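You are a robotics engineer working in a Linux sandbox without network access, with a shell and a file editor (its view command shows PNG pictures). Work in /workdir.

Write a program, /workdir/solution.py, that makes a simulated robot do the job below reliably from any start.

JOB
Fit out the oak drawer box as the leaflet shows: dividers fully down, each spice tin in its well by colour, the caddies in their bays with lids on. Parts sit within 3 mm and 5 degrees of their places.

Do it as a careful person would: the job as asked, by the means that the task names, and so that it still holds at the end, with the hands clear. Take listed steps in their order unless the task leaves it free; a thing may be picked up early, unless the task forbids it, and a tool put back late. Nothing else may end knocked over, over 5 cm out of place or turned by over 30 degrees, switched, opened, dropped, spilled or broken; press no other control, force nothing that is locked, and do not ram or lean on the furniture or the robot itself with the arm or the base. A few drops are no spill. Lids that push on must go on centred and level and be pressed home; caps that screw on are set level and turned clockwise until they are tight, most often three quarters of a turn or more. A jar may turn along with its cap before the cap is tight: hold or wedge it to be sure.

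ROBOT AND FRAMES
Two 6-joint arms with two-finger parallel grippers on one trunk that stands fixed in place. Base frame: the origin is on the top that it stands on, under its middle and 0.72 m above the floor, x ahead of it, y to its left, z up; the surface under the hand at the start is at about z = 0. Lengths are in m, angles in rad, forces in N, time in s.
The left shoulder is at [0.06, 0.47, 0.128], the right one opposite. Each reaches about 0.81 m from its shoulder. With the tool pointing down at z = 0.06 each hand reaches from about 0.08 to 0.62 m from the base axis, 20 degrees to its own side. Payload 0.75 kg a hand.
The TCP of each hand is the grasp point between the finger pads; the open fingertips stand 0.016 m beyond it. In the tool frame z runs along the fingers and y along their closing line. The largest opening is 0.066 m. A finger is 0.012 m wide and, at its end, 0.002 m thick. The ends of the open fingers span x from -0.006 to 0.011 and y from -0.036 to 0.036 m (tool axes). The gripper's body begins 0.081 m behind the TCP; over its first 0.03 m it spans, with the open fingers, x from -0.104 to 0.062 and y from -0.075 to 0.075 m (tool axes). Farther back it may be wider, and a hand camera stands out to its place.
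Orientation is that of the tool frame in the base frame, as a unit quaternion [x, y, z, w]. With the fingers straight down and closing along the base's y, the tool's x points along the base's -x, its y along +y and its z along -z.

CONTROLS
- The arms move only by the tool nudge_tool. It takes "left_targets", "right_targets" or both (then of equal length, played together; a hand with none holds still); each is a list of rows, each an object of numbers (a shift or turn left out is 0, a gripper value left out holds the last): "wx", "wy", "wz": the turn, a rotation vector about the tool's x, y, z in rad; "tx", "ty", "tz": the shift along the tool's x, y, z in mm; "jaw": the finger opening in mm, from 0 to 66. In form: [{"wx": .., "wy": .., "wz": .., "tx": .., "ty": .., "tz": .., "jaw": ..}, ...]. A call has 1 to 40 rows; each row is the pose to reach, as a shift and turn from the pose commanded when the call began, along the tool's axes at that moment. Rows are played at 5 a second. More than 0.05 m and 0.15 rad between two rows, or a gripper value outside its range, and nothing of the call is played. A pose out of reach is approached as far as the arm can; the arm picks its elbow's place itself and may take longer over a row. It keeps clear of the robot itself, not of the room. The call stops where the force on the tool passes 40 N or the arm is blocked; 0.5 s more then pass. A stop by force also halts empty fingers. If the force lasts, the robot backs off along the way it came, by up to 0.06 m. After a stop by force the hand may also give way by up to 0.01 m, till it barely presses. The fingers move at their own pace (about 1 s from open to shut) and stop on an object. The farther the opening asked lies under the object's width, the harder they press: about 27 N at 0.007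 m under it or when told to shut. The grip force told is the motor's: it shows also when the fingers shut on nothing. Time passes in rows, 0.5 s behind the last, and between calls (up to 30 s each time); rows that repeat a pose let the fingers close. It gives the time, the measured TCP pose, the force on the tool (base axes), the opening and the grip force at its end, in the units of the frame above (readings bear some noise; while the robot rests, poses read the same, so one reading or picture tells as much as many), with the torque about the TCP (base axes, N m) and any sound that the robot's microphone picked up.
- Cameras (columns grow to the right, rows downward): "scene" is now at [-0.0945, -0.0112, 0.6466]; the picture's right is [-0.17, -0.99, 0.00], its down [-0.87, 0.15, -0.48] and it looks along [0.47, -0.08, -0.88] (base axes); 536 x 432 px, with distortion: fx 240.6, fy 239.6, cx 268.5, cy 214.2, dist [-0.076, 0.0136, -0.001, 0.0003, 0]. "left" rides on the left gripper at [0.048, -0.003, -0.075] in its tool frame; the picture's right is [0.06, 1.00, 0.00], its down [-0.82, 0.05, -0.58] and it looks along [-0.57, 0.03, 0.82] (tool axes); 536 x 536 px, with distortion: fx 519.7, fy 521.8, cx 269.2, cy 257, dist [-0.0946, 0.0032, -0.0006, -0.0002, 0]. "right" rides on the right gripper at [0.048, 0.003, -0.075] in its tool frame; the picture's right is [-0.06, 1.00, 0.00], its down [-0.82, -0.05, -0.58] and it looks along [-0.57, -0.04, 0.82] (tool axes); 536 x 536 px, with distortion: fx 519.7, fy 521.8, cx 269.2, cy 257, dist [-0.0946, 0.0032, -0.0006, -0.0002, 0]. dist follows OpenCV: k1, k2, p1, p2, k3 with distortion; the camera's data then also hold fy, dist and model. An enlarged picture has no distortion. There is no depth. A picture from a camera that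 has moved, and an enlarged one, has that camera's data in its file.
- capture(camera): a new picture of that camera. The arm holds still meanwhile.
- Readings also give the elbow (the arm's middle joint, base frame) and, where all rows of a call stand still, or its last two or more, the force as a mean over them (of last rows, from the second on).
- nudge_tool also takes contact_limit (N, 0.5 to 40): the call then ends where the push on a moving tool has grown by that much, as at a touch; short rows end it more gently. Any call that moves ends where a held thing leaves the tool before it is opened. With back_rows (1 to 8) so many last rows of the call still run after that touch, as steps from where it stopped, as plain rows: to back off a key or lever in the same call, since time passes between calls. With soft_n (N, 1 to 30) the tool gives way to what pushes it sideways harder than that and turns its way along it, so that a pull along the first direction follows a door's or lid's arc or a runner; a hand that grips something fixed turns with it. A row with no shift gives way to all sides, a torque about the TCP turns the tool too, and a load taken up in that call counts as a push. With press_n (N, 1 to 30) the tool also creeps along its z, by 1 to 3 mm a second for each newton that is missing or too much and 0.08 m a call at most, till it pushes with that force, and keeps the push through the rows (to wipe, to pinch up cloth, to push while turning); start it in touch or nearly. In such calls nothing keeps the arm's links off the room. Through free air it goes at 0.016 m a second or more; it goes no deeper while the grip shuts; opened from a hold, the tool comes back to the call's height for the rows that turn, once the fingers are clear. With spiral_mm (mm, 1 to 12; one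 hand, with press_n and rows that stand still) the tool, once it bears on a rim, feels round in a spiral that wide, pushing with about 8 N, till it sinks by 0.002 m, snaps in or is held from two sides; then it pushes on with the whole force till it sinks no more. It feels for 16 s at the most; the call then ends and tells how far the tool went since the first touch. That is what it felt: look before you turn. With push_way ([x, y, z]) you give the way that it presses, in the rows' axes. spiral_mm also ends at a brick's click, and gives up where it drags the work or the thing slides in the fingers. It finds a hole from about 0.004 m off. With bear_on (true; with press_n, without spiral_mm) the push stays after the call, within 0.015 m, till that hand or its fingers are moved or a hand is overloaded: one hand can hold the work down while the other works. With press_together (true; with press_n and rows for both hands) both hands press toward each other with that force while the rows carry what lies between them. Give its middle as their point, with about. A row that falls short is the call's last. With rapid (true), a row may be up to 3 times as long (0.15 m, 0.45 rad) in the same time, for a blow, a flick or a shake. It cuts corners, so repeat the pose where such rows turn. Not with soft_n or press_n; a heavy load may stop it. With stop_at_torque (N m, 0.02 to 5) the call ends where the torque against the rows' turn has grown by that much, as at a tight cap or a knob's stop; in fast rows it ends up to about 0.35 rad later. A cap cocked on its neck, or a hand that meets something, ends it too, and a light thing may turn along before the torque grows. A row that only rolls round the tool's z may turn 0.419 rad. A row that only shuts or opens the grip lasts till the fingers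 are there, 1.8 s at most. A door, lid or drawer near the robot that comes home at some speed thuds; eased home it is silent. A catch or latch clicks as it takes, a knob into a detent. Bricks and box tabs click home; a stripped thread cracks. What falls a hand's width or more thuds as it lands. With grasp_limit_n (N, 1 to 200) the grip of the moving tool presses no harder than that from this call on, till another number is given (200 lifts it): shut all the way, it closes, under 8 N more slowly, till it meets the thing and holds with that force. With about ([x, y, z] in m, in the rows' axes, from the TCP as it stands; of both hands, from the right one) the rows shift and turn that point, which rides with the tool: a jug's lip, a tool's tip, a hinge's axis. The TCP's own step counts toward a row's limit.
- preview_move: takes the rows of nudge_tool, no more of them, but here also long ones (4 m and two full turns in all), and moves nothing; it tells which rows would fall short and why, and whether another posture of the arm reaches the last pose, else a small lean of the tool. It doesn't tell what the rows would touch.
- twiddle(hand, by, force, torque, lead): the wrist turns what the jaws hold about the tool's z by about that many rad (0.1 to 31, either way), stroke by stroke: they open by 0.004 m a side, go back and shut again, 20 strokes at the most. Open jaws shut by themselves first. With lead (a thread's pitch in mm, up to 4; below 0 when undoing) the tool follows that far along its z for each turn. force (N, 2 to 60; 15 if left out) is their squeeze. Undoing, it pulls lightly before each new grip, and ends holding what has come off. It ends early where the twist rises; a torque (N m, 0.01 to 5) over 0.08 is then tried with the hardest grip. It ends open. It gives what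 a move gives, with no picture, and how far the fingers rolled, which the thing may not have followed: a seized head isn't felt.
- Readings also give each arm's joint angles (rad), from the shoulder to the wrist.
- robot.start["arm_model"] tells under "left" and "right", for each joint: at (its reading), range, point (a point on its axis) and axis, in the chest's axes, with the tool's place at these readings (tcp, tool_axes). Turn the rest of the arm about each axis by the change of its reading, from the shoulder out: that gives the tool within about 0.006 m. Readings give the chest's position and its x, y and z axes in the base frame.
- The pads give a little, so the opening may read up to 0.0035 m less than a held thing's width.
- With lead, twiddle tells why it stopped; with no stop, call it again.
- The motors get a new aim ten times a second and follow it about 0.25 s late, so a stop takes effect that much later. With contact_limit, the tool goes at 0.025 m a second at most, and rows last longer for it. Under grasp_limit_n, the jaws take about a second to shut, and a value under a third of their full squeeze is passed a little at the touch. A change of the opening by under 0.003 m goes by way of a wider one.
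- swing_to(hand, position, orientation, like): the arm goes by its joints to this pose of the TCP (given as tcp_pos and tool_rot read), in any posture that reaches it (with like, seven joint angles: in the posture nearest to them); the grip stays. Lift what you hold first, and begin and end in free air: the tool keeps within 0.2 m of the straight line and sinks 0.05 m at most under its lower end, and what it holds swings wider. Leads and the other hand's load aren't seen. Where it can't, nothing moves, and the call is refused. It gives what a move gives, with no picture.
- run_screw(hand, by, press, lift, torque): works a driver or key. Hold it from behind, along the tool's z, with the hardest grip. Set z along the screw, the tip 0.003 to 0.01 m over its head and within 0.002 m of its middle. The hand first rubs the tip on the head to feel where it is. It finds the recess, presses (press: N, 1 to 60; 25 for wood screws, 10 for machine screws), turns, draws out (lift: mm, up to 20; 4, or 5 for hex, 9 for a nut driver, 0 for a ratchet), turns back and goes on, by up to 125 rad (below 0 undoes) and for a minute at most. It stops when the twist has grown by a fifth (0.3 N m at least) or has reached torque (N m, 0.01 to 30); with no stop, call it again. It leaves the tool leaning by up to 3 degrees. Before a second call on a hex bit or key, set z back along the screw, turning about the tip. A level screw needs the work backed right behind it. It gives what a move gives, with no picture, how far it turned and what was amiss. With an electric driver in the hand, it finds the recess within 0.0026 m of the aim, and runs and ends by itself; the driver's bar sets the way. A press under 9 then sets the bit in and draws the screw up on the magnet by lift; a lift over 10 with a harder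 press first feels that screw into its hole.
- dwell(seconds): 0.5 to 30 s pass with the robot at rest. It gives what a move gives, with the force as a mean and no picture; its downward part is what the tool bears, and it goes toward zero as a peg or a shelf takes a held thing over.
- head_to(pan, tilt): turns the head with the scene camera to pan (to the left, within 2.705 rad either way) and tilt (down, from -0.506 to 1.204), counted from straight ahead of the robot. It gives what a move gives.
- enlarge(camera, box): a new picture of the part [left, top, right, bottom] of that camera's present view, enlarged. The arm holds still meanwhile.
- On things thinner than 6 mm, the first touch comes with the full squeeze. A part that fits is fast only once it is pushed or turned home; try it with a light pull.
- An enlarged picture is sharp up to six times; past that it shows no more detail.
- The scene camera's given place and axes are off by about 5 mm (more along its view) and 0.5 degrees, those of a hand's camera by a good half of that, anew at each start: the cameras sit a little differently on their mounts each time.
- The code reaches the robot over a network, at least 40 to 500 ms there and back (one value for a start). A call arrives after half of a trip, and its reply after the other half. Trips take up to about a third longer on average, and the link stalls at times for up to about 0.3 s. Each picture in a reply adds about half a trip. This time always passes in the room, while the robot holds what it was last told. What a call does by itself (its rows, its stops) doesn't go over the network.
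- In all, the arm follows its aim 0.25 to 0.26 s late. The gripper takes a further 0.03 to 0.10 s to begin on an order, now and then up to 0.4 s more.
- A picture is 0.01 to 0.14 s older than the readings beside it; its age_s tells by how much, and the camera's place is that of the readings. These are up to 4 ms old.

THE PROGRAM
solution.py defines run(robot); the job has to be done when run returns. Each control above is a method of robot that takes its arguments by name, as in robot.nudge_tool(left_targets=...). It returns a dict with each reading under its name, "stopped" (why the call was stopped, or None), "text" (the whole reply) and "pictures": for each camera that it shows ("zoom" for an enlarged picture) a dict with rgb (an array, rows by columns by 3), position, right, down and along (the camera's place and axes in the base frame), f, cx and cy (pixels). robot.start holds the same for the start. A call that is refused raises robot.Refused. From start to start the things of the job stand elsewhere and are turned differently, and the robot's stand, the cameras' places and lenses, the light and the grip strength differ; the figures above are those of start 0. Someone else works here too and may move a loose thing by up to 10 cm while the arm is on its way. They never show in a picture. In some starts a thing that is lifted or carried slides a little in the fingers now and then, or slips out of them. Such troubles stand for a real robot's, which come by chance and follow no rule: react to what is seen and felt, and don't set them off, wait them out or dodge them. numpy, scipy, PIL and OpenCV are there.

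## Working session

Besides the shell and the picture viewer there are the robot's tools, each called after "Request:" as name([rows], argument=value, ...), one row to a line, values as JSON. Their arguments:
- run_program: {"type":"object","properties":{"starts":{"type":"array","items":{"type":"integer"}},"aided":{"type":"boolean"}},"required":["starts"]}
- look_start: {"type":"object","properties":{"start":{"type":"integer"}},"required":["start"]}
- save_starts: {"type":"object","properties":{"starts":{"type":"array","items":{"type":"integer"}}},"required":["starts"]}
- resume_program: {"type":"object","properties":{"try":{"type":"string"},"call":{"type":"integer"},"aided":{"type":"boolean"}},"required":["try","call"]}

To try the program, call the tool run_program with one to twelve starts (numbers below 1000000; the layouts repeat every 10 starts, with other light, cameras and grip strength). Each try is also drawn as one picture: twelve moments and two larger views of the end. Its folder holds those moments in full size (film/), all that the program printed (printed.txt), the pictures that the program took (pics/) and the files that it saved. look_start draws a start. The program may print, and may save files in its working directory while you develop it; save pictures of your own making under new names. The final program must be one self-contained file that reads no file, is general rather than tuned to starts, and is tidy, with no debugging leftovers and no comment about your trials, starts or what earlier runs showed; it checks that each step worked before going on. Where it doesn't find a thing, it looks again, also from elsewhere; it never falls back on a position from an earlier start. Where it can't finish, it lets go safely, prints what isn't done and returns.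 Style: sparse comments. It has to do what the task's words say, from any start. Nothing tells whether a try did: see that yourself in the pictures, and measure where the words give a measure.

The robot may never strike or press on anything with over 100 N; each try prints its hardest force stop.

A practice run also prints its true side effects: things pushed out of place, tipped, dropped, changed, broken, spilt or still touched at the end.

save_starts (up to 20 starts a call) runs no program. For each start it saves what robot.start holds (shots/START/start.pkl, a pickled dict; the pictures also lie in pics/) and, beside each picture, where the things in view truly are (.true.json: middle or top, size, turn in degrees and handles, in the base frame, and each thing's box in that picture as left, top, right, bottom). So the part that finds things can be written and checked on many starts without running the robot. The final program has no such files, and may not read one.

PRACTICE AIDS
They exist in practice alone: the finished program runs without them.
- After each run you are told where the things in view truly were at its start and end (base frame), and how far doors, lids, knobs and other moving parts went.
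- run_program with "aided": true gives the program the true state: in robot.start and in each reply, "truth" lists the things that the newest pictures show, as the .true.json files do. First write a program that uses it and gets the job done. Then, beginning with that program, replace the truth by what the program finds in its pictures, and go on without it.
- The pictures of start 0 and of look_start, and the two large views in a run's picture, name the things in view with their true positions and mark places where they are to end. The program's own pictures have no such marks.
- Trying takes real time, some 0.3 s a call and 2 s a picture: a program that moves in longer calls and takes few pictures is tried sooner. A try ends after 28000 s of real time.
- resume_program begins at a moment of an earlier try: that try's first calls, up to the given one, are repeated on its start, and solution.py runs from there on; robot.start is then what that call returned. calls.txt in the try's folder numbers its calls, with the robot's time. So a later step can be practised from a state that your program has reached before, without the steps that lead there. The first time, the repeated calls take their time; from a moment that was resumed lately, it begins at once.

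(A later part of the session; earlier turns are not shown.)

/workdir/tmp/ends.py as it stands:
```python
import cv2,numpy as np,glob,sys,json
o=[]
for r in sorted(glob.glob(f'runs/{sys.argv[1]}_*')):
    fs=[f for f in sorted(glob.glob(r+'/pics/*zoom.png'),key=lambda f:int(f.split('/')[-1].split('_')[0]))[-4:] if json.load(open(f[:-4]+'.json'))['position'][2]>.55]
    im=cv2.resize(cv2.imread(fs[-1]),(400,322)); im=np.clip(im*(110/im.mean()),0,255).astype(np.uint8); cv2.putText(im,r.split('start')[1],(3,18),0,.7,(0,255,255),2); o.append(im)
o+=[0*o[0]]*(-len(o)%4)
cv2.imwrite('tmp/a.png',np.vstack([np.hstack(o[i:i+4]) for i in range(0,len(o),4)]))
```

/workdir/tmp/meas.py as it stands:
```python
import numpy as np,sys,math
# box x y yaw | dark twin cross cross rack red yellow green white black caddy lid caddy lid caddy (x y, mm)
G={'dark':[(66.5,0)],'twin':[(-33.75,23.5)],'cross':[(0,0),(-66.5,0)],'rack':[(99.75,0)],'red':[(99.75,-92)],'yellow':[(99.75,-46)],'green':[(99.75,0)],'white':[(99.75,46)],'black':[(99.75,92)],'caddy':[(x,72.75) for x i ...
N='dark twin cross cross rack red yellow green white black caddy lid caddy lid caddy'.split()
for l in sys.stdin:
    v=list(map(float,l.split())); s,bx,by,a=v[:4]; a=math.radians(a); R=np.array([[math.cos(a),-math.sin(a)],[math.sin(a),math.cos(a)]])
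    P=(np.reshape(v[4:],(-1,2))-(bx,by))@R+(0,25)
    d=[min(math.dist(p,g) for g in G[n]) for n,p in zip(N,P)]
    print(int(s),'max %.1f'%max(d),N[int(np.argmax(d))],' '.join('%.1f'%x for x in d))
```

Request:
run_program(starts=[640,641,642,643,644,645,646,647,648,649])

```text
start 640: the program ran to its end; ended at 1202 s after 610 calls; force stops 0; side effects: none; picture: runs/043_start640/film.png
truly, at the start (base frame, m): oak drawer box middle [0.354, -0.122, 0.039], turned -89.0 degrees; dark grooved divider middle [0.355, 0.095, 0.026], turned -90.0 degrees; twin slot divider middle [0.355, 0.135, 0.026], turned 0.0 degrees; cross divider middle [0.355, 0.215, 0.026], turned -90.0 degrees; cross divider middle [0.355, 0.175, 0.026], turned -90.0 degrees; dark spice rack middle [0.357, -0.325, 0.011], turned -93.0 degrees; red paprika tin middle [0.45, -0.404, 0.03], turned 2.0 degrees; yellow turmeric tin middle [0.333, -0.599, 0.03], turned -66.0 degrees; green oregano tin middle [0.297, -0.406, 0.03], turned -74.0 degrees; white salt tin middle [0.342, -0.494, 0.03], turned -102.0 degrees; black pepper tin middle [0.17, -0.37, 0.03], turned 48.0 degrees; oak caddy middle [0.242, 0.369, 0.027], turned -13.0 degrees; caddy lid middle [0.444, -0.494, 0.013], turned -30.0 degrees; oak caddy middle [0.565, 0.235, 0.027], turned 29.0 degrees; caddy lid middle [0.464, -0.672, 0.013], turned -179.0 degrees; oak caddy middle [0.537, 0.418, 0.027], turned 115.0 degrees
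truly, at the end (base frame, m): oak drawer box middle [0.354, -0.122, 0.039], turned -89.0 degrees; dark grooved divider middle [0.33, -0.188, 0.03], turned -89.0 degrees; twin slot divider middle [0.352, -0.088, 0.03], turned -89.0 degrees; cross divider middle [0.329, -0.122, 0.03], turned -89.0 degrees; cross divider middle [0.327, -0.056, 0.03], turned -89.0 degrees; dark spice rack middle [0.331, -0.222, 0.021], turned -89.0 degrees; red paprika tin middle [0.239, -0.223, 0.04], turned 17.0 degrees; yellow turmeric tin middle [0.285, -0.222, 0.04], turned -96.0 degrees; green oregano tin middle [0.33, -0.222, 0.04], turned -134.0 degrees; white salt tin middle [0.375, -0.221, 0.04], turned 33.0 degrees; black pepper tin middle [0.422, -0.221, 0.04], turned 138.0 degrees; oak caddy middle [0.401, -0.087, 0.037], turned 91.0 degrees; caddy lid middle [0.401, -0.087, 0.071], turned -89.0 degrees; oak caddy middle [0.402, -0.154, 0.037], turned -89.0 degrees; caddy lid middle [0.401, -0.155, 0.071], turned 91.0 degrees; oak caddy middle [0.399, -0.021, 0.037], turned 91.0 degrees
black tin: it is not where it was
The drawer box is fitted out.

start 641: the program ran to its end; ended at 1185 s after 579 calls; force stops 0; side effects: none; picture: runs/043_start641/film.png
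truly, at the start (base frame, m): oak drawer box middle [0.271, -0.12, 0.039], turned -96.0 degrees; dark grooved divider middle [0.355, 0.095, 0.026], turned -90.0 degrees; twin slot divider middle [0.355, 0.135, 0.026], turned 0.0 degrees; cross divider middle [0.355, 0.215, 0.026], turned -90.0 degrees; cross divider middle [0.355, 0.175, 0.026], turned -90.0 degrees; dark spice rack middle [0.306, -0.348, 0.011], turned -89.0 degrees; red paprika tin middle [0.486, -0.405, 0.03], turned -108.0 degrees; yellow turmeric tin middle [0.238, -0.501, 0.03], turned 2.0 degrees; green oregano tin middle [0.412, -0.439, 0.03], turned -97.0 degrees; white salt tin middle [0.334, -0.496, 0.03], turned -2.0 degrees; black pepper tin middle [0.273, -0.439, 0.03], turned -89.0 degrees; oak caddy middle [0.375, 0.451, 0.027], turned -74.0 degrees; caddy lid middle [0.441, -0.511, 0.013], turned -92.0 degrees; oak caddy middle [0.445, 0.344, 0.027], turned 125.0 degrees; caddy lid middle [0.381, -0.613, 0.013], turned -108.0 degrees; oak caddy middle [0.258, 0.414, 0.027], turned 14.0 degrees
truly, at the end (base frame, m): oak drawer box middle [0.271, -0.12, 0.039], turned -96.0 degrees; dark grooved divider middle [0.239, -0.183, 0.03], turned -96.0 degrees; twin slot divider middle [0.273, -0.086, 0.03], turned -96.0 degrees; cross divider middle [0.247, -0.117, 0.03], turned -96.0 degrees; cross divider middle [0.254, -0.051, 0.03], turned -96.0 degrees; dark spice rack middle [0.235, -0.215, 0.021], turned -96.0 degrees; red paprika tin middle [0.145, -0.205, 0.04], turned -84.0 degrees; yellow turmeric tin middle [0.19, -0.21, 0.04], turned 146.0 degrees; green oregano tin middle [0.236, -0.215, 0.04], turned 32.0 degrees; white salt tin middle [0.281, -0.22, 0.04], turned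 142.0 degrees; black pepper tin middle [0.327, -0.226, 0.04], turned -65.0 degrees; oak caddy middle [0.33, -0.025, 0.037], turned -96.0 degrees; caddy lid middle [0.316, -0.156, 0.071], turned -96.0 degrees; oak caddy middle [0.315, -0.156, 0.037], turned 84.0 degrees; caddy lid middle [0.322, -0.092, 0.071], turned -96.0 degrees; oak caddy middle [0.322, -0.091, 0.037], turned 84.0 degrees
The drawer box is fitted out.

start 642: the program ran to its end; ended at 962 s after 548 calls; force stops 0; side effects: none; picture: runs/043_start642/film.png
truly, at the start (base frame, m): oak drawer box middle [0.306, -0.014, 0.039], turned -87.0 degrees; dark grooved divider middle [0.355, 0.195, 0.026], turned -90.0 degrees; twin slot divider middle [0.355, 0.235, 0.026], turned 0.0 degrees; cross divider middle [0.355, 0.315, 0.026], turned -90.0 degrees; cross divider middle [0.355, 0.275, 0.026], turned -90.0 degrees; dark spice rack middle [0.323, -0.23, 0.011], turned -86.0 degrees; red paprika tin middle [0.457, -0.334, 0.03], turned -89.0 degrees; yellow turmeric tin middle [0.201, -0.401, 0.03], turned -61.0 degrees; green oregano tin middle [0.323, -0.32, 0.03], turned 0.0 degrees; white salt tin middle [0.313, -0.425, 0.03], turned -40.0 degrees; black pepper tin middle [0.141, -0.246, 0.03], turned 84.0 degrees; oak caddy middle [0.361, 0.409, 0.027], turned -59.0 degrees; caddy lid middle [0.424, -0.44, 0.013], turned -94.0 degrees; oak caddy middle [0.573, 0.257, 0.027], turned 166.0 degrees; caddy lid middle [0.35, -0.563, 0.013], turned -54.0 degrees; oak caddy middle [0.467, 0.434, 0.027], turned -167.0 degrees
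truly, at the end (base frame, m): oak drawer box middle [0.306, -0.014, 0.039], turned -87.0 degrees; dark grooved divider middle [0.284, -0.082, 0.03], turned -87.0 degrees; twin slot divider middle [0.301, 0.02, 0.03], turned -87.0 degrees; cross divider middle [0.28, -0.016, 0.03], turned -87.0 degrees; cross divider middle [0.276, 0.051, 0.03], turned -87.0 degrees; dark spice rack middle [0.287, -0.115, 0.021], turned -87.0 degrees; red paprika tin middle [0.196, -0.12, 0.04], turned -68.0 degrees; yellow turmeric tin middle [0.241, -0.117, 0.04], turned -58.0 degrees; green oregano tin middle [0.286, -0.114, 0.04], turned 107.0 degrees; white salt tin middle [0.332, -0.111, 0.04], turned 83.0 degrees; black pepper tin middle [0.378, -0.109, 0.04], turned 163.0 degrees; oak caddy middle [0.355, -0.045, 0.037], turned 93.0 degrees; caddy lid middle [0.355, -0.045, 0.071], turned -87.0 degrees; oak caddy middle [0.348, 0.088, 0.037], turned 93.0 degrees; caddy lid middle [0.349, 0.088, 0.071], turned 93.0 degrees; oak caddy middle [0.351, 0.022, 0.037], turned -87.0 degrees
caddy 1: stopped in row 8 (left hand): the held thing left the tool
The drawer box is fitted out.

start 643: the program ran to its end; ended at 2615 s after 1131 calls; force stops 0; side effects: none; picture: runs/043_start643/film.png
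truly, at the start (base frame, m): oak drawer box middle [0.342, -0.032, 0.039], turned -92.0 degrees; dark grooved divider middle [0.355, 0.195, 0.026], turned -90.0 degrees; twin slot divider middle [0.355, 0.235, 0.026], turned 0.0 degrees; cross divider middle [0.355, 0.315, 0.026], turned -90.0 degrees; cross divider middle [0.355, 0.275, 0.026], turned -90.0 degrees; dark spice rack middle [0.342, -0.234, 0.011], turned -90.0 degrees; red paprika tin middle [0.477, -0.386, 0.03], turned -110.0 degrees; yellow turmeric tin middle [0.228, -0.407, 0.03], turned 118.0 degrees; green oregano tin middle [0.407, -0.343, 0.03], turned 69.0 degrees; white salt tin middle [0.385, -0.441, 0.03], turned 127.0 degrees; black pepper tin middle [0.309, -0.345, 0.03], turned -121.0 degrees; oak caddy middle [0.349, 0.391, 0.027], turned 137.0 degrees; caddy lid middle [0.466, -0.478, 0.013], turned 168.0 degrees; oak caddy middle [0.235, 0.513, 0.027], turned 178.0 degrees; caddy lid middle [0.484, -0.584, 0.013], turned 87.0 degrees; caddy lid middle [0.273, -0.505, 0.013], turned 126.0 degrees
truly, at the end (base frame, m): oak drawer box middle [0.342, -0.032, 0.039], turned -92.0 degrees; dark grooved divider middle [0.315, -0.098, 0.03], turned -92.0 degrees; twin slot divider middle [0.341, 0.001, 0.03], turned -92.0 degrees; cross divider middle [0.317, -0.031, 0.03], turned -92.0 degrees; cross divider middle [0.32, 0.035, 0.03], turned -92.0 degrees; dark spice rack middle [0.314, -0.131, 0.021], turned -92.0 degrees; red paprika tin middle [0.223, -0.129, 0.04], turned -96.0 degrees; yellow turmeric tin middle [0.268, -0.13, 0.04], turned -125.0 degrees; green oregano tin middle [0.314, -0.131, 0.04], turned -172.0 degrees; white salt tin middle [0.36, -0.133, 0.04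], turned -100.0 degrees; black pepper tin middle [0.406, -0.134, 0.04], turned -180.0 degrees; oak caddy middle [0.392, 0.0, 0.037], turned 88.0 degrees; caddy lid middle [0.392, -0.001, 0.071], turned -92.0 degrees; oak caddy middle [0.389, -0.068, 0.037], turned -92.0 degrees; caddy lid middle [0.389, -0.068, 0.071], turned 88.0 degrees; oak caddy middle [0.394, 0.067, 0.037], turned 88.0 degrees
twin divider: stopped in row 8 (left hand): the held thing left the tool
black tin: stopped in row 11 (right hand): the held thing left the tool
lid 3: stopped in row 6 (right hand): the held thing left the tool
lid 3: no way to grip it
lid 3: no way to grip it
lid 3: no way to grip it
lid 3: no way to grip it
lid 3: no way to grip it
lid 3: no way to grip it
lid 3: no way to grip it
lid 3: no way to grip it
lid 3: no way to grip it
lid 3: no way to grip it
lid 3: no way to grip it
lid 3: no way to grip it
lid 3: no way to grip it
lid 3: it lies another way up
lid 3: no way to grip it
lid 3: no way to grip it
lid 3: no way to grip it
lid 3: no way to grip it
lid 3: no way to grip it
lid 3: no way to grip it
lid 3: no way to grip it
lid 3: no way to grip it
Not done: lid 3

start 644: the program ran to its end; ended at 1464 s after 612 calls; force stops 0; side effects: none; picture: runs/043_start644/film.png
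truly, at the start (base frame, m): oak drawer box middle [0.314, -0.133, 0.039], turned -1.0 degrees; dark grooved divider middle [0.355, 0.095, 0.026], turned -90.0 degrees; twin slot divider middle [0.355, 0.135, 0.026], turned 0.0 degrees; cross divider middle [0.355, 0.215, 0.026], turned -90.0 degrees; cross divider middle [0.355, 0.175, 0.026], turned -90.0 degrees; dark spice rack middle [0.355, -0.335, 0.011], turned -90.0 degrees; red paprika tin middle [0.394, -0.416, 0.03], turned -173.0 degrees; yellow turmeric tin middle [0.117, -0.355, 0.03], turned -90.0 degrees; green oregano tin middle [0.228, -0.444, 0.03], turned 81.0 degrees; white salt tin middle [0.302, -0.556, 0.03], turned 68.0 degrees; black pepper tin middle [0.187, -0.376, 0.03], turned -43.0 degrees; oak caddy middle [0.56, 0.291, 0.027], turned -136.0 degrees; caddy lid middle [0.448, -0.486, 0.013], turned -86.0 degrees; oak caddy middle [0.406, 0.321, 0.027], turned 55.0 degrees; caddy lid middle [0.438, -0.621, 0.013], turned -91.0 degrees; oak caddy middle [0.203, 0.381, 0.027], turned 146.0 degrees
truly, at the end (base frame, m): oak drawer box middle [0.314, -0.133, 0.039], turned -1.0 degrees; dark grooved divider middle [0.38, -0.16, 0.03], turned -1.0 degrees; twin slot divider middle [0.28, -0.135, 0.03], turned -1.0 degrees; cross divider middle [0.314, -0.159, 0.03], turned -1.0 degrees; cross divider middle [0.247, -0.157, 0.03], turned -1.0 degrees; dark spice rack middle [0.414, -0.161, 0.021], turned 179.0 degrees; red paprika tin middle [0.412, -0.252, 0.04], turned -70.0 degrees; yellow turmeric tin middle [0.413, -0.206, 0.04], turned 178.0 degrees; green oregano tin middle [0.414, -0.161, 0.04], turned 94.0 degrees; white salt tin middle [0.415, -0.115, 0.04], turned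 126.0 degrees; black pepper tin middle [0.416, -0.069, 0.04], turned 120.0 degrees; oak caddy middle [0.282, -0.086, 0.037], turned 179.0 degrees; caddy lid middle [0.349, -0.087, 0.071], turned -1.0 degrees; oak caddy middle [0.215, -0.084, 0.037], turned -1.0 degrees; caddy lid middle [0.281, -0.085, 0.071], turned 179.0 degrees; oak caddy middle [0.349, -0.087, 0.037], turned 178.0 degrees
The drawer box is fitted out.

start 645: the program ran to its end; ended at 1090 s after 619 calls; force stops 0; side effects: none; picture: runs/043_start645/film.png
truly, at the start (base frame, m): oak drawer box middle [0.302, -0.105, 0.039], turned -170.0 degrees; dark grooved divider middle [0.355, 0.095, 0.026], turned -90.0 degrees; twin slot divider middle [0.355, 0.135, 0.026], turned 0.0 degrees; cross divider middle [0.355, 0.215, 0.026], turned -90.0 degrees; cross divider middle [0.355, 0.175, 0.026], turned -90.0 degrees; dark spice rack middle [0.35, -0.344, 0.011], turned -93.0 degrees; red paprika tin middle [0.468, -0.417, 0.03], turned -93.0 degrees; yellow turmeric tin middle [0.266, -0.548, 0.03], turned 158.0 degrees; green oregano tin middle [0.374, -0.424, 0.03], turned -86.0 degrees; white salt tin middle [0.301, -0.459, 0.03], turned 88.0 degrees; black pepper tin middle [0.102, -0.349, 0.03], turned 144.0 degrees; oak caddy middle [0.53, 0.43, 0.027], turned 40.0 degrees; caddy lid middle [0.424, -0.513, 0.013], turned -82.0 degrees; oak caddy middle [0.491, 0.308, 0.027], turned -68.0 degrees; caddy lid middle [0.458, -0.629, 0.013], turned 165.0 degrees; oak caddy middle [0.219, 0.342, 0.027], turned 70.0 degrees
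truly, at the end (base frame, m): oak drawer box middle [0.302, -0.105, 0.039], turned -170.0 degrees; dark grooved divider middle [0.232, -0.091, 0.03], turned -170.0 degrees; twin slot divider middle [0.335, -0.097, 0.03], turned -170.0 degrees; cross divider middle [0.364, -0.068, 0.03], turned -170.0 degrees; cross divider middle [0.298, -0.079, 0.03], turned -170.0 degrees; dark spice rack middle [0.2, -0.098, 0.021], turned -170.0 degrees; red paprika tin middle [0.184, -0.007, 0.04], turned 23.0 degrees; yellow turmeric tin middle [0.193, -0.052, 0.04], turned -132.0 degrees; green oregano tin middle [0.2, -0.096, 0.04], turned -46.0 degrees; white salt tin middle [0.208, -0.143, 0.04], turned 143.0 degrees; black pepper tin middle [0.215, -0.187, 0.04], turned 125.0 degrees; oak caddy middle [0.41, -0.135, 0.037], turned -170.0 degrees; caddy lid middle [0.279, -0.158, 0.071], turned 10.0 degrees; oak caddy middle [0.345, -0.144, 0.037], turned -170.0 degrees; caddy lid middle [0.409, -0.135, 0.071], turned -170.0 degrees; oak caddy middle [0.278, -0.158, 0.037], turned 10.0 degrees
The drawer box is fitted out.

start 646: the program ran to its end; ended at 1383 s after 699 calls; force stops 0; side effects: none; picture: runs/043_start646/film.png
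truly, at the start (base frame, m): oak drawer box middle [0.265, -0.12, 0.039], turned -90.0 degrees; dark grooved divider middle [0.255, 0.095, 0.026], turned -90.0 degrees; twin slot divider middle [0.255, 0.135, 0.026], turned 0.0 degrees; cross divider middle [0.255, 0.215, 0.026], turned -90.0 degrees; cross divider middle [0.255, 0.175, 0.026], turned -90.0 degrees; dark spice rack middle [0.18, -0.324, 0.011], turned -94.0 degrees; red paprika tin middle [0.368, -0.344, 0.03], turned -88.0 degrees; yellow turmeric tin middle [0.191, -0.516, 0.03], turned 123.0 degrees; green oregano tin middle [0.21, -0.42, 0.03], turned 9.0 degrees; white salt tin middle [0.273, -0.557, 0.03], turned 149.0 degrees; black pepper tin middle [0.018, -0.315, 0.03], turned 109.0 degrees; oak caddy middle [0.059, 0.246, 0.027], turned -118.0 degrees; caddy lid middle [0.305, -0.436, 0.013], turned -59.0 degrees; oak caddy middle [0.44, 0.315, 0.027], turned -66.0 degrees; caddy lid middle [0.37, -0.608, 0.013], turned -158.0 degrees; oak caddy middle [0.27, 0.29, 0.027], turned 119.0 degrees
truly, at the end (base frame, m): oak drawer box middle [0.265, -0.12, 0.039], turned -90.0 degrees; dark grooved divider middle [0.241, -0.186, 0.03], turned -90.0 degrees; twin slot divider middle [0.264, -0.086, 0.03], turned -90.0 degrees; cross divider middle [0.24, -0.12, 0.03], turned -90.0 degrees; cross divider middle [0.241, -0.054, 0.03], turned -90.0 degrees; dark spice rack middle [0.24, -0.219, 0.021], turned -90.0 degrees; red paprika tin middle [0.149, -0.218, 0.04], turned -88.0 degrees; yellow turmeric tin middle [0.194, -0.218, 0.04], turned -88.0 degrees; green oregano tin middle [0.24, -0.218, 0.04], turned -66.0 degrees; white salt tin middle [0.287, -0.219, 0.04], turned 124.0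 degrees; black pepper tin middle [0.333, -0.22, 0.04], turned 19.0 degrees; oak caddy middle [0.313, -0.152, 0.037], turned -90.0 degrees; caddy lid middle [0.315, -0.019, 0.071], turned -90.0 degrees; oak caddy middle [0.314, -0.019, 0.037], turned -90.0 degrees; caddy lid middle [0.313, -0.087, 0.071], turned -90.0 degrees; oak caddy middle [0.313, -0.087, 0.037], turned -90.0 degrees
cross divider 2: stopped in row 20 (left hand): the held thing left the tool
cross divider 2: no way to grip it
rack: stopped in row 8 (right hand): the held thing left the tool
white tin: stopped in row 9 (right hand): the held thing left the tool
green tin: it is not where it was
The drawer box is fitted out.

start 647: the program ran to its end; ended at 1174 s after 607 calls; force stops 0; side effects: none; picture: runs/043_start647/film.png
truly, at the start (base frame, m): oak drawer box middle [0.337, -0.098, 0.039], turned -92.0 degrees; dark grooved divider middle [0.355, 0.095, 0.026], turned -90.0 degrees; twin slot divider middle [0.355, 0.135, 0.026], turned 0.0 degrees; cross divider middle [0.355, 0.215, 0.026], turned -90.0 degrees; cross divider middle [0.355, 0.175, 0.026], turned -90.0 degrees; dark spice rack middle [0.3, -0.311, 0.012], turned -88.0 degrees; red paprika tin middle [0.46, -0.351, 0.03], turned -119.0 degrees; yellow turmeric tin middle [0.218, -0.517, 0.03], turned -23.0 degrees; green oregano tin middle [0.386, -0.387, 0.03], turned -72.0 degrees; white salt tin middle [0.358, -0.478, 0.03], turned -145.0 degrees; black pepper tin middle [0.29, -0.492, 0.03], turned 109.0 degrees; oak caddy middle [0.288, 0.284, 0.027], turned -103.0 degrees; caddy lid middle [0.468, -0.48, 0.013], turned -73.0 degrees; oak caddy middle [0.541, 0.354, 0.027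], turned 19.0 degrees; caddy lid middle [0.316, -0.63, 0.013], turned -168.0 degrees; oak caddy middle [0.308, 0.445, 0.027], turned 31.0 degrees
truly, at the end (base frame, m): oak drawer box middle [0.337, -0.098, 0.039], turned -92.0 degrees; dark grooved divider middle [0.309, -0.164, 0.03], turned -92.0 degrees; twin slot divider middle [0.337, -0.064, 0.03], turned -92.0 degrees; cross divider middle [0.312, -0.097, 0.03], turned -92.0 degrees; cross divider middle [0.314, -0.03, 0.03], turned -92.0 degrees; dark spice rack middle [0.309, -0.196, 0.021], turned -92.0 degrees; red paprika tin middle [0.217, -0.193, 0.04], turned -106.0 degrees; yellow turmeric tin middle [0.262, -0.195, 0.04], turned 125.0 degrees; green oregano tin middle [0.308, -0.195, 0.04], turned 45.0 degrees; white salt tin middle [0.354, -0.199, 0.04], turned 149.0 degrees; black pepper tin middle [0.4, -0.201, 0.04], turned 178.0 degrees; oak caddy middle [0.386, -0.068, 0.037], turned 87.0 degrees; caddy lid middle [0.389, 0.0, 0.071], turned -92.0 degrees; oak caddy middle [0.39, 0.0, 0.037], turned -92.0 degrees; caddy lid middle [0.384, -0.133, 0.071], turned -92.0 degrees; oak caddy middle [0.384, -0.133, 0.037], turned -92.0 degrees
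black tin: it is not where it was
The drawer box is fitted out.

start 648: the program ran to its end; ended at 1368 s after 724 calls; force stops 0; side effects: none; picture: runs/043_start648/film.png
truly, at the start (base frame, m): oak drawer box middle [0.35, -0.123, 0.039], turned 174.0 degrees; dark grooved divider middle [0.355, 0.095, 0.026], turned -90.0 degrees; twin slot divider middle [0.355, 0.135, 0.026], turned 0.0 degrees; cross divider middle [0.355, 0.215, 0.026], turned -90.0 degrees; cross divider middle [0.355, 0.175, 0.026], turned -90.0 degrees; dark spice rack middle [0.347, -0.35, 0.011], turned -88.0 degrees; red paprika tin middle [0.443, -0.422, 0.03], turned -104.0 degrees; yellow turmeric tin middle [0.162, -0.36, 0.03], turned -43.0 degrees; green oregano tin middle [0.368, -0.456, 0.03], turned -85.0 degrees; white salt tin middle [0.327, -0.565, 0.03], turned 139.0 degrees; black pepper tin middle [0.249, -0.481, 0.03], turned 9.0 degrees; oak caddy middle [0.085, 0.297, 0.027], turned 6.0 degrees; caddy lid middle [0.424, -0.549, 0.013], turned 158.0 degrees; oak caddy middle [0.597, 0.25, 0.027], turned 44.0 degrees; caddy lid middle [0.452, -0.672, 0.013], turned 155.0 degrees; oak caddy middle [0.455, 0.315, 0.027], turned 5.0 degrees
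truly, at the end (base frame, m): oak drawer box middle [0.35, -0.123, 0.039], turned 174.0 degrees; dark grooved divider middle [0.286, -0.091, 0.03], turned 174.0 degrees; twin slot divider middle [0.383, -0.124, 0.03], turned 174.0 degrees; cross divider middle [0.419, -0.105, 0.03], turned 174.0 degrees; cross divider middle [0.352, -0.097, 0.03], turned 174.0 degrees; dark spice rack middle [0.252, -0.088, 0.021], turned 174.0 degrees; red paprika tin middle [0.262, 0.003, 0.04], turned 11.0 degrees; yellow turmeric tin middle [0.257, -0.042, 0.04], turned -48.0 degrees; green oregano tin middle [0.253, -0.088, 0.04], turned -44.0 degrees; white salt tin middle [0.248, -0.134, 0.04], turned -153.0 degrees; black pepper tin middle [0.244, -0.18, 0.04], turned 63.0 degrees; oak caddy middle [0.445, -0.18, 0.037], turned 175.0 degrees; caddy lid middle [0.379, -0.173, 0.071], turned 174.0 degrees; oak caddy middle [0.378, -0.173, 0.037], turned -6.0 degrees; caddy lid middle [0.312, -0.167, 0.071], turned 174.0 degrees; oak caddy middle [0.311, -0.167, 0.037], turned 174.0 degrees
twin divider: stopped in row 9 (left hand): the held thing left the tool
rack: the grip missed
white tin: stopped in row 10 (right hand): the held thing left the tool
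caddy 1: stopped in row 10 (right hand): the held thing left the tool
The drawer box is fitted out.

start 649: the program ran to its end; ended at 1186 s after 623 calls; force stops 0; side effects: none; picture: runs/043_start649/film.png
truly, at the start (base frame, m): oak drawer box middle [0.282, -0.008, 0.039], turned -77.0 degrees; dark grooved divider middle [0.355, 0.195, 0.026], turned -90.0 degrees; twin slot divider middle [0.355, 0.235, 0.026], turned 0.0 degrees; cross divider middle [0.355, 0.315, 0.026], turned -90.0 degrees; cross divider middle [0.355, 0.275, 0.026], turned -90.0 degrees; dark spice rack middle [0.231, -0.243, 0.011], turned -87.0 degrees; red paprika tin middle [0.427, -0.317, 0.03], turned 14.0 degrees; yellow turmeric tin middle [0.221, -0.328, 0.03], turned 180.0 degrees; green oregano tin middle [0.359, -0.364, 0.03], turned -95.0 degrees; white salt tin middle [0.259, -0.402, 0.03], turned -87.0 degrees; black pepper tin middle [0.281, -0.329, 0.03], turned -92.0 degrees; oak caddy middle [0.479, 0.551, 0.027], turned 1.0 degrees; caddy lid middle [0.466, -0.419, 0.013], turned -89.0 degrees; oak caddy middle [0.558, -0.025, 0.027], turned -46.0 degrees; caddy lid middle [0.343, -0.547, 0.013], turned -137.0 degrees; oak caddy middle [0.251, 0.523, 0.027], turned 177.0 degrees
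truly, at the end (base frame, m): oak drawer box middle [0.282, -0.008, 0.039], turned -77.0 degrees; dark grooved divider middle [0.273, -0.079, 0.03], turned -77.0 degrees; twin slot divider middle [0.272, 0.024, 0.03], turned -77.0 degrees; cross divider middle [0.242, 0.051, 0.03], turned -77.0 degrees; cross divider middle [0.257, -0.014, 0.03], turned -77.0 degrees; dark spice rack middle [0.281, -0.11, 0.021], turned -77.0 degrees; red paprika tin middle [0.192, -0.132, 0.04], turned 32.0 degrees; yellow turmeric tin middle [0.235, -0.121, 0.04], turned -38.0 degrees; green oregano tin middle [0.28, -0.11, 0.04], turned 38.0 degrees; white salt tin middle [0.325, -0.1, 0.04], turned -133.0 degrees; black pepper tin middle [0.37, -0.089, 0.04], turned 117.0 degrees; oak caddy middle [0.306, 0.101, 0.037], turned -77.0 degrees; caddy lid middle [0.32, 0.035, 0.071], turned -77.0 degrees; oak caddy middle [0.32, 0.036, 0.037], turned 103.0 degrees; caddy lid middle [0.306, 0.102, 0.071], turned 103.0 degrees; oak caddy middle [0.336, -0.028, 0.037], turned 103.0 degrees
cross divider 1: stopped in row 9 (left hand): the held thing left the tool
lid 2: stopped in row 9 (right hand): the held thing left the tool
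The drawer box is fitted out.
```

```bash
cd /workdir && cat > tmp/end043.txt <<'E'
640 354 -122 -89 330 -188 352 -88 329 -122 327 -56 331 -222 239 -223 285 -222 330 -222 375 -221 422 -221 401 -87 401 -87 402 -154 401 -155 399 -21
641 271 -120 -96 239 -183 273 -86 247 -117 254 -51 235 -215 145 -205 190 -210 236 -215 281 -220 327 -226 330 -25 316 -156 315 -156 322 -92 322 -91
642 306 -14 -87 284 -82 301 20 280 -16 276 51 287 -115 196 -120 241 -117 286 -114 332 -111 378 -109 355 -45 355 -45 348 88 349 88 351 22
643 342 -32 -92 315 -98 341 1 317 -31 320 35 314 -131 223 -129 268 -130 314 -131 360 -133 406 -134 392 0 392 -1 389 -68 389 -68 394 67
644 314 -133 -1 380 -160 280 -135 314 -159 247 -157 414 -161 412 -252 413 -206 414 -161 415 -115 416 -69 282 -86 349 -87 215 -84 281 -85 349 -87
645 302 -105 -170 232 -91 335 -97 364 -68 298 -79 200 -98 184 -7 193 -52 200 -96 208 -143 215 -187 410 -135 279 -158 345 -144 409 -135 278 -158
646 265 -120 -90 241 -186 264 -86 240 -120 241 -54 240 -219 149 -218 194 -218 240 -218 287 -219 333 -220 313 -152 315 -19 314 -19 313 -87 313 -87
647 337 -98 -92 309 -164 337 -64 312 -97 314 -30 309 -196 217 -193 262 -195 308 -195 354 -199 400 -201 386 -68 389 0 390 0 384 -133 384 -133
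648 350 -123 174 286 -91 383 -124 419 -105 352 -97 252 -88 262 3 257 -42 253 -88 248 -134 244 -180 445 -180 379 -173 378 -173 312 -167 311 -167
649 282 -8 -77 273 -79 272 24 242 51 257 -14 281 -110 192 -132 235 -121 280 -110 325 -100 370 -89 306 101 320 35 320 36 306 102 336 -28
E
python tmp/meas.py < tmp/end043.txt; python tmp/ends.py 043; ls runs/043_start643; ls runs/043_start643/pics | wc -l; grep -n "held thing" runs/043_start643/calls.txt | cut -c1-300
```

```text
640 max 1.8 white 0.9 0.3 0.4 0.8 0.3 0.8 1.0 0.8 1.8 0.9 0.9 0.9 0.5 1.4 1.1
641 max 2.3 lid 0.6 0.3 0.9 0.9 1.7 2.1 1.8 1.6 1.5 0.3 1.3 2.3 2.1 0.1 0.9
642 max 1.8 twin 0.6 1.8 1.2 1.6 0.7 1.6 0.8 1.0 1.5 1.1 0.5 0.5 0.5 0.5 1.0
643 max 2.0 red 0.5 1.0 0.1 0.7 0.5 2.0 0.9 0.5 0.8 0.5 1.2 1.3 1.2 1.2 1.3
644 max 1.7 black 0.8 1.1 1.1 0.2 1.4 0.4 0.6 1.4 1.5 1.7 1.4 1.5 0.5 0.7 1.5
645 max 3.0 caddy 0.9 0.7 1.2 1.4 0.6 0.6 1.6 1.8 0.6 1.4 1.5 1.5 3.0 0.6 0.5
646 max 2.6 lid 1.1 0.6 0.0 1.1 0.8 2.0 1.8 1.8 1.2 1.0 1.3 2.6 1.8 0.4 0.4
647 max 1.9 green 0.8 0.4 0.1 0.7 0.9 0.7 0.6 1.9 0.8 1.1 1.6 0.8 1.8 0.5 0.5
648 max 1.4 rack 0.5 1.3 0.3 1.3 1.4 1.3 1.2 0.5 0.8 0.8 1.2 1.3 1.0 0.1 0.9
649 max 2.1 lid 0.7 1.1 0.7 0.7 1.2 1.6 0.3 0.8 0.5 1.2 1.1 1.1 1.4 2.1 1.7
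calls.txt
film
film.png
pics
printed.txt
solution.py
1370
```

View /workdir/runs/043_start643/film.png

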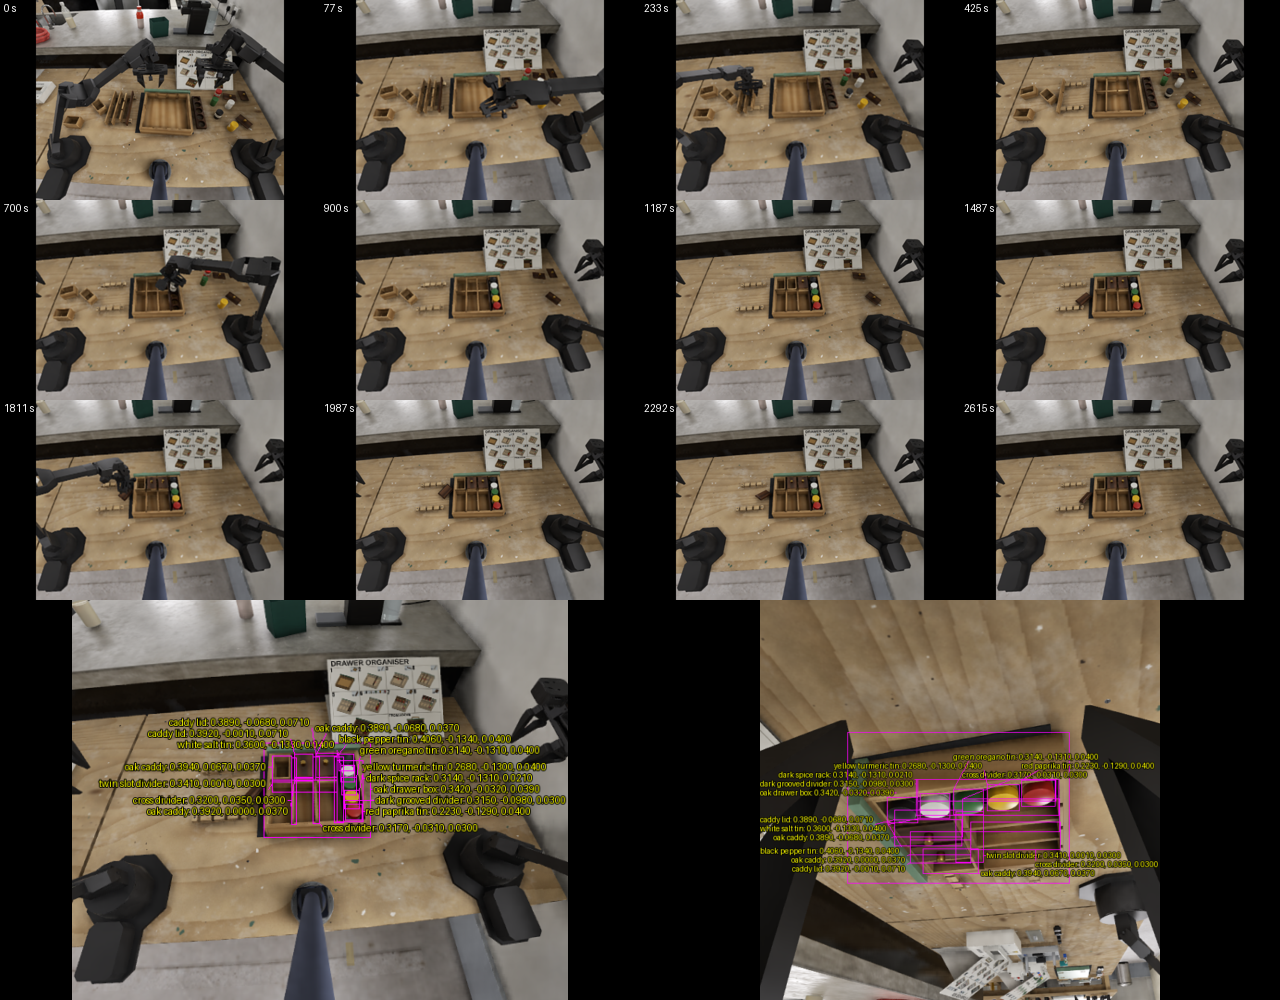

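View /workdir/tmp/a.png

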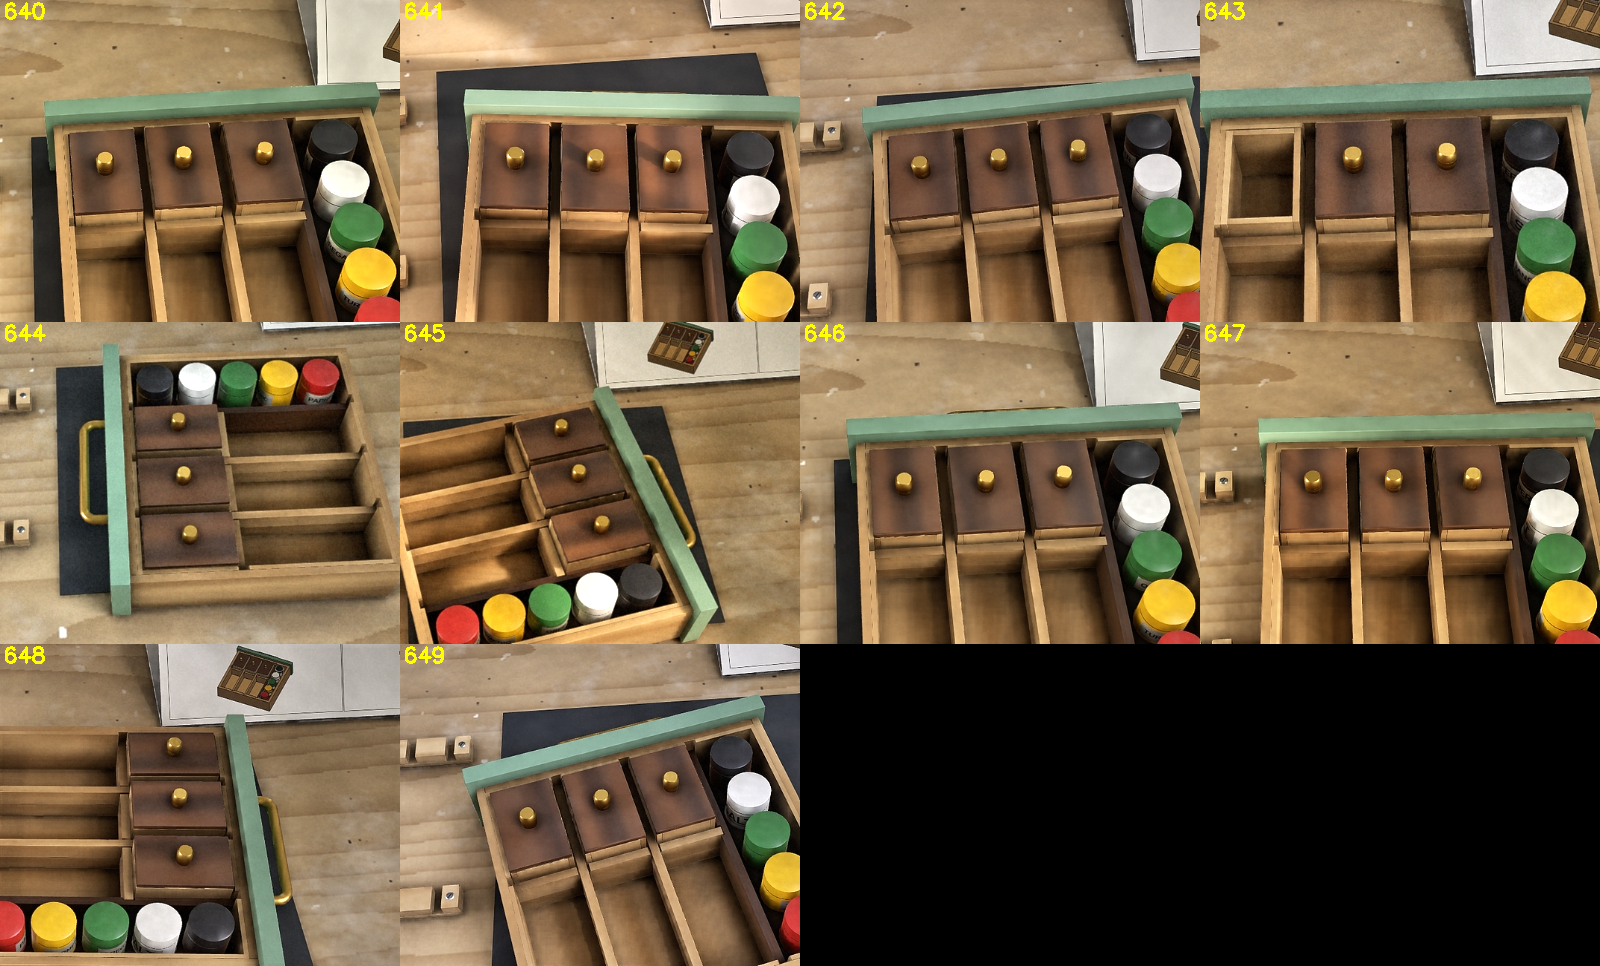

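```bash
cd /workdir && cat runs/043_start643/printed.txt | head -50; grep -n "" runs/043_start643/calls.txt | sed -n 640,760p | cut -c1-160
```

```text
twin divider: stopped in row 8 (left hand): the held thing left the tool
black tin: stopped in row 11 (right hand): the held thing left the tool
lid 3: stopped in row 6 (right hand): the held thing left the tool
lid 3: no way to grip it
lid 3: no way to grip it
lid 3: no way to grip it
lid 3: no way to grip it
lid 3: no way to grip it
lid 3: no way to grip it
lid 3: no way to grip it
lid 3: no way to grip it
lid 3: no way to grip it
lid 3: no way to grip it
lid 3: no way to grip it
lid 3: no way to grip it
lid 3: no way to grip it
lid 3: it lies another way up
lid 3: no way to grip it
lid 3: no way to grip it
lid 3: no way to grip it
lid 3: no way to grip it
lid 3: no way to grip it
lid 3: no way to grip it
lid 3: no way to grip it
lid 3: no way to grip it
Not done: lid 3
640:640 1418.6 s enlarge
641:641 1419.2 s capture
642:642 1421.4 s enlarge
643:643 1422.1 s enlarge
644:644 1422.7 s enlarge
645:645 1435.0 s enlarge
646:646 1435.7 s enlarge
647:647 1441.6 s enlarge
648:648 1442.3 s enlarge
649:649 1447.5 s enlarge
650:650 1448.2 s enlarge
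651:651 1448.8 s enlarge
652:652 1460.6 s nudge_tool
653:653 1461.8 s swing_to
654:654 1466.0 s nudge_tool
655:655 1473.7 s nudge_tool
656:656 1475.8 s nudge_tool
657:657 1476.3 s enlarge
658:658 1477.0 s enlarge
659:659 1477.7 s enlarge
660:660 1478.3 s enlarge
661:661 1480.4 s enlarge
662:662 1481.1 s enlarge
663:663 1481.8 s enlarge
664:664 1482.5 s enlarge
665:665 1483.2 s enlarge
666:666 1483.9 s enlarge
667:667 1484.6 s enlarge
668:668 1485.3 s enlarge
669:669 1486.0 s enlarge
670:670 1486.7 s enlarge
671:671 1487.4 s capture
672:672 1489.4 s enlarge
673:673 1490.0 s enlarge
674:674 1490.7 s enlarge
675:675 1501.7 s enlarge
676:676 1502.3 s enlarge
677:677 1508.3 s enlarge
678:678 1509.0 s enlarge
679:679 1509.7 s enlarge
680:680 1518.0 s enlarge
681:681 1518.7 s enlarge
682:682 1524.3 s enlarge
683:683 1525.0 s enlarge
684:684 1525.6 s enlarge
685:685 1536.8 s nudge_tool
686:686 1538.0 s swing_to
687:687 1542.0 s nudge_tool
688:688 1549.5 s nudge_tool
689:689 1551.7 s nudge_tool
690:690 1552.1 s enlarge
691:691 1552.8 s enlarge
692:692 1553.5 s enlarge
693:693 1554.2 s enlarge
694:694 1556.2 s enlarge
695:695 1556.9 s enlarge
696:696 1557.6 s enlarge
697:697 1558.3 s enlarge
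698:698 1559.0 s enlarge
699:699 1559.7 s enlarge
700:700 1560.4 s enlarge
701:701 1561.0 s enlarge
702:702 1561.7 s enlarge
703:703 1562.4 s enlarge
704:704 1563.1 s capture
705:705 1565.0 s enlarge
706:706 1565.7 s enlarge
707:707 1566.3 s enlarge
708:708 1577.2 s enlarge
709:709 1577.9 s enlarge
710:710 1583.5 s enlarge
711:711 1584.1 s enlarge
712:712 1584.8 s enlarge
713:713 1593.0 s enlarge
714:714 1593.7 s enlarge
715:715 1599.5 s enlarge
716:716 1600.1 s enlarge
717:717 1600.8 s enlarge
718:718 1612.5 s nudge_tool
719:719 1613.7 s swing_to
720:720 1617.6 s nudge_tool
721:721 1625.4 s nudge_tool
722:722 1627.5 s nudge_tool
723:723 1628.0 s enlarge
724:724 1628.6 s enlarge
725:725 1629.3 s enlarge
726:726 1629.9 s enlarge
727:727 1631.8 s enlarge
728:728 1632.5 s enlarge
729:729 1633.2 s enlarge
730:730 1633.9 s enlarge
731:731 1634.6 s enlarge
732:732 1635.3 s enlarge
733:733 1636.0 s enlarge
734:734 1636.7 s enlarge
735:735 1637.4 s enlarge
736:736 1638.0 s enlarge
737:737 1638.7 s capture
738:738 1640.5 s enlarge
739:739 1641.2 s enlarge
740:740 1641.9 s enlarge
741:741 1652.9 s enlarge
742:742 1653.6 s enlarge
743:743 1659.8 s enlarge
744:744 1660.5 s enlarge
745:745 1666.4 s enlarge
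746:746 1667.1 s enlarge
747:747 1673.2 s enlarge
748:748 1673.8 s enlarge
749:749 1674.5 s enlarge
750:750 1686.2 s nudge_tool
751:751 1687.4 s swing_to
752:752 1689.1 s nudge_tool
753:753 1693.1 s nudge_tool
754:754 1700.9 s nudge_tool
755:755 1703.1 s nudge_tool
756:756 1703.5 s enlarge
757:757 1704.2 s enlarge
758:758 1704.9 s enlarge
759:759 1705.6 s enlarge
760:760 1707.7 s enlarge
```

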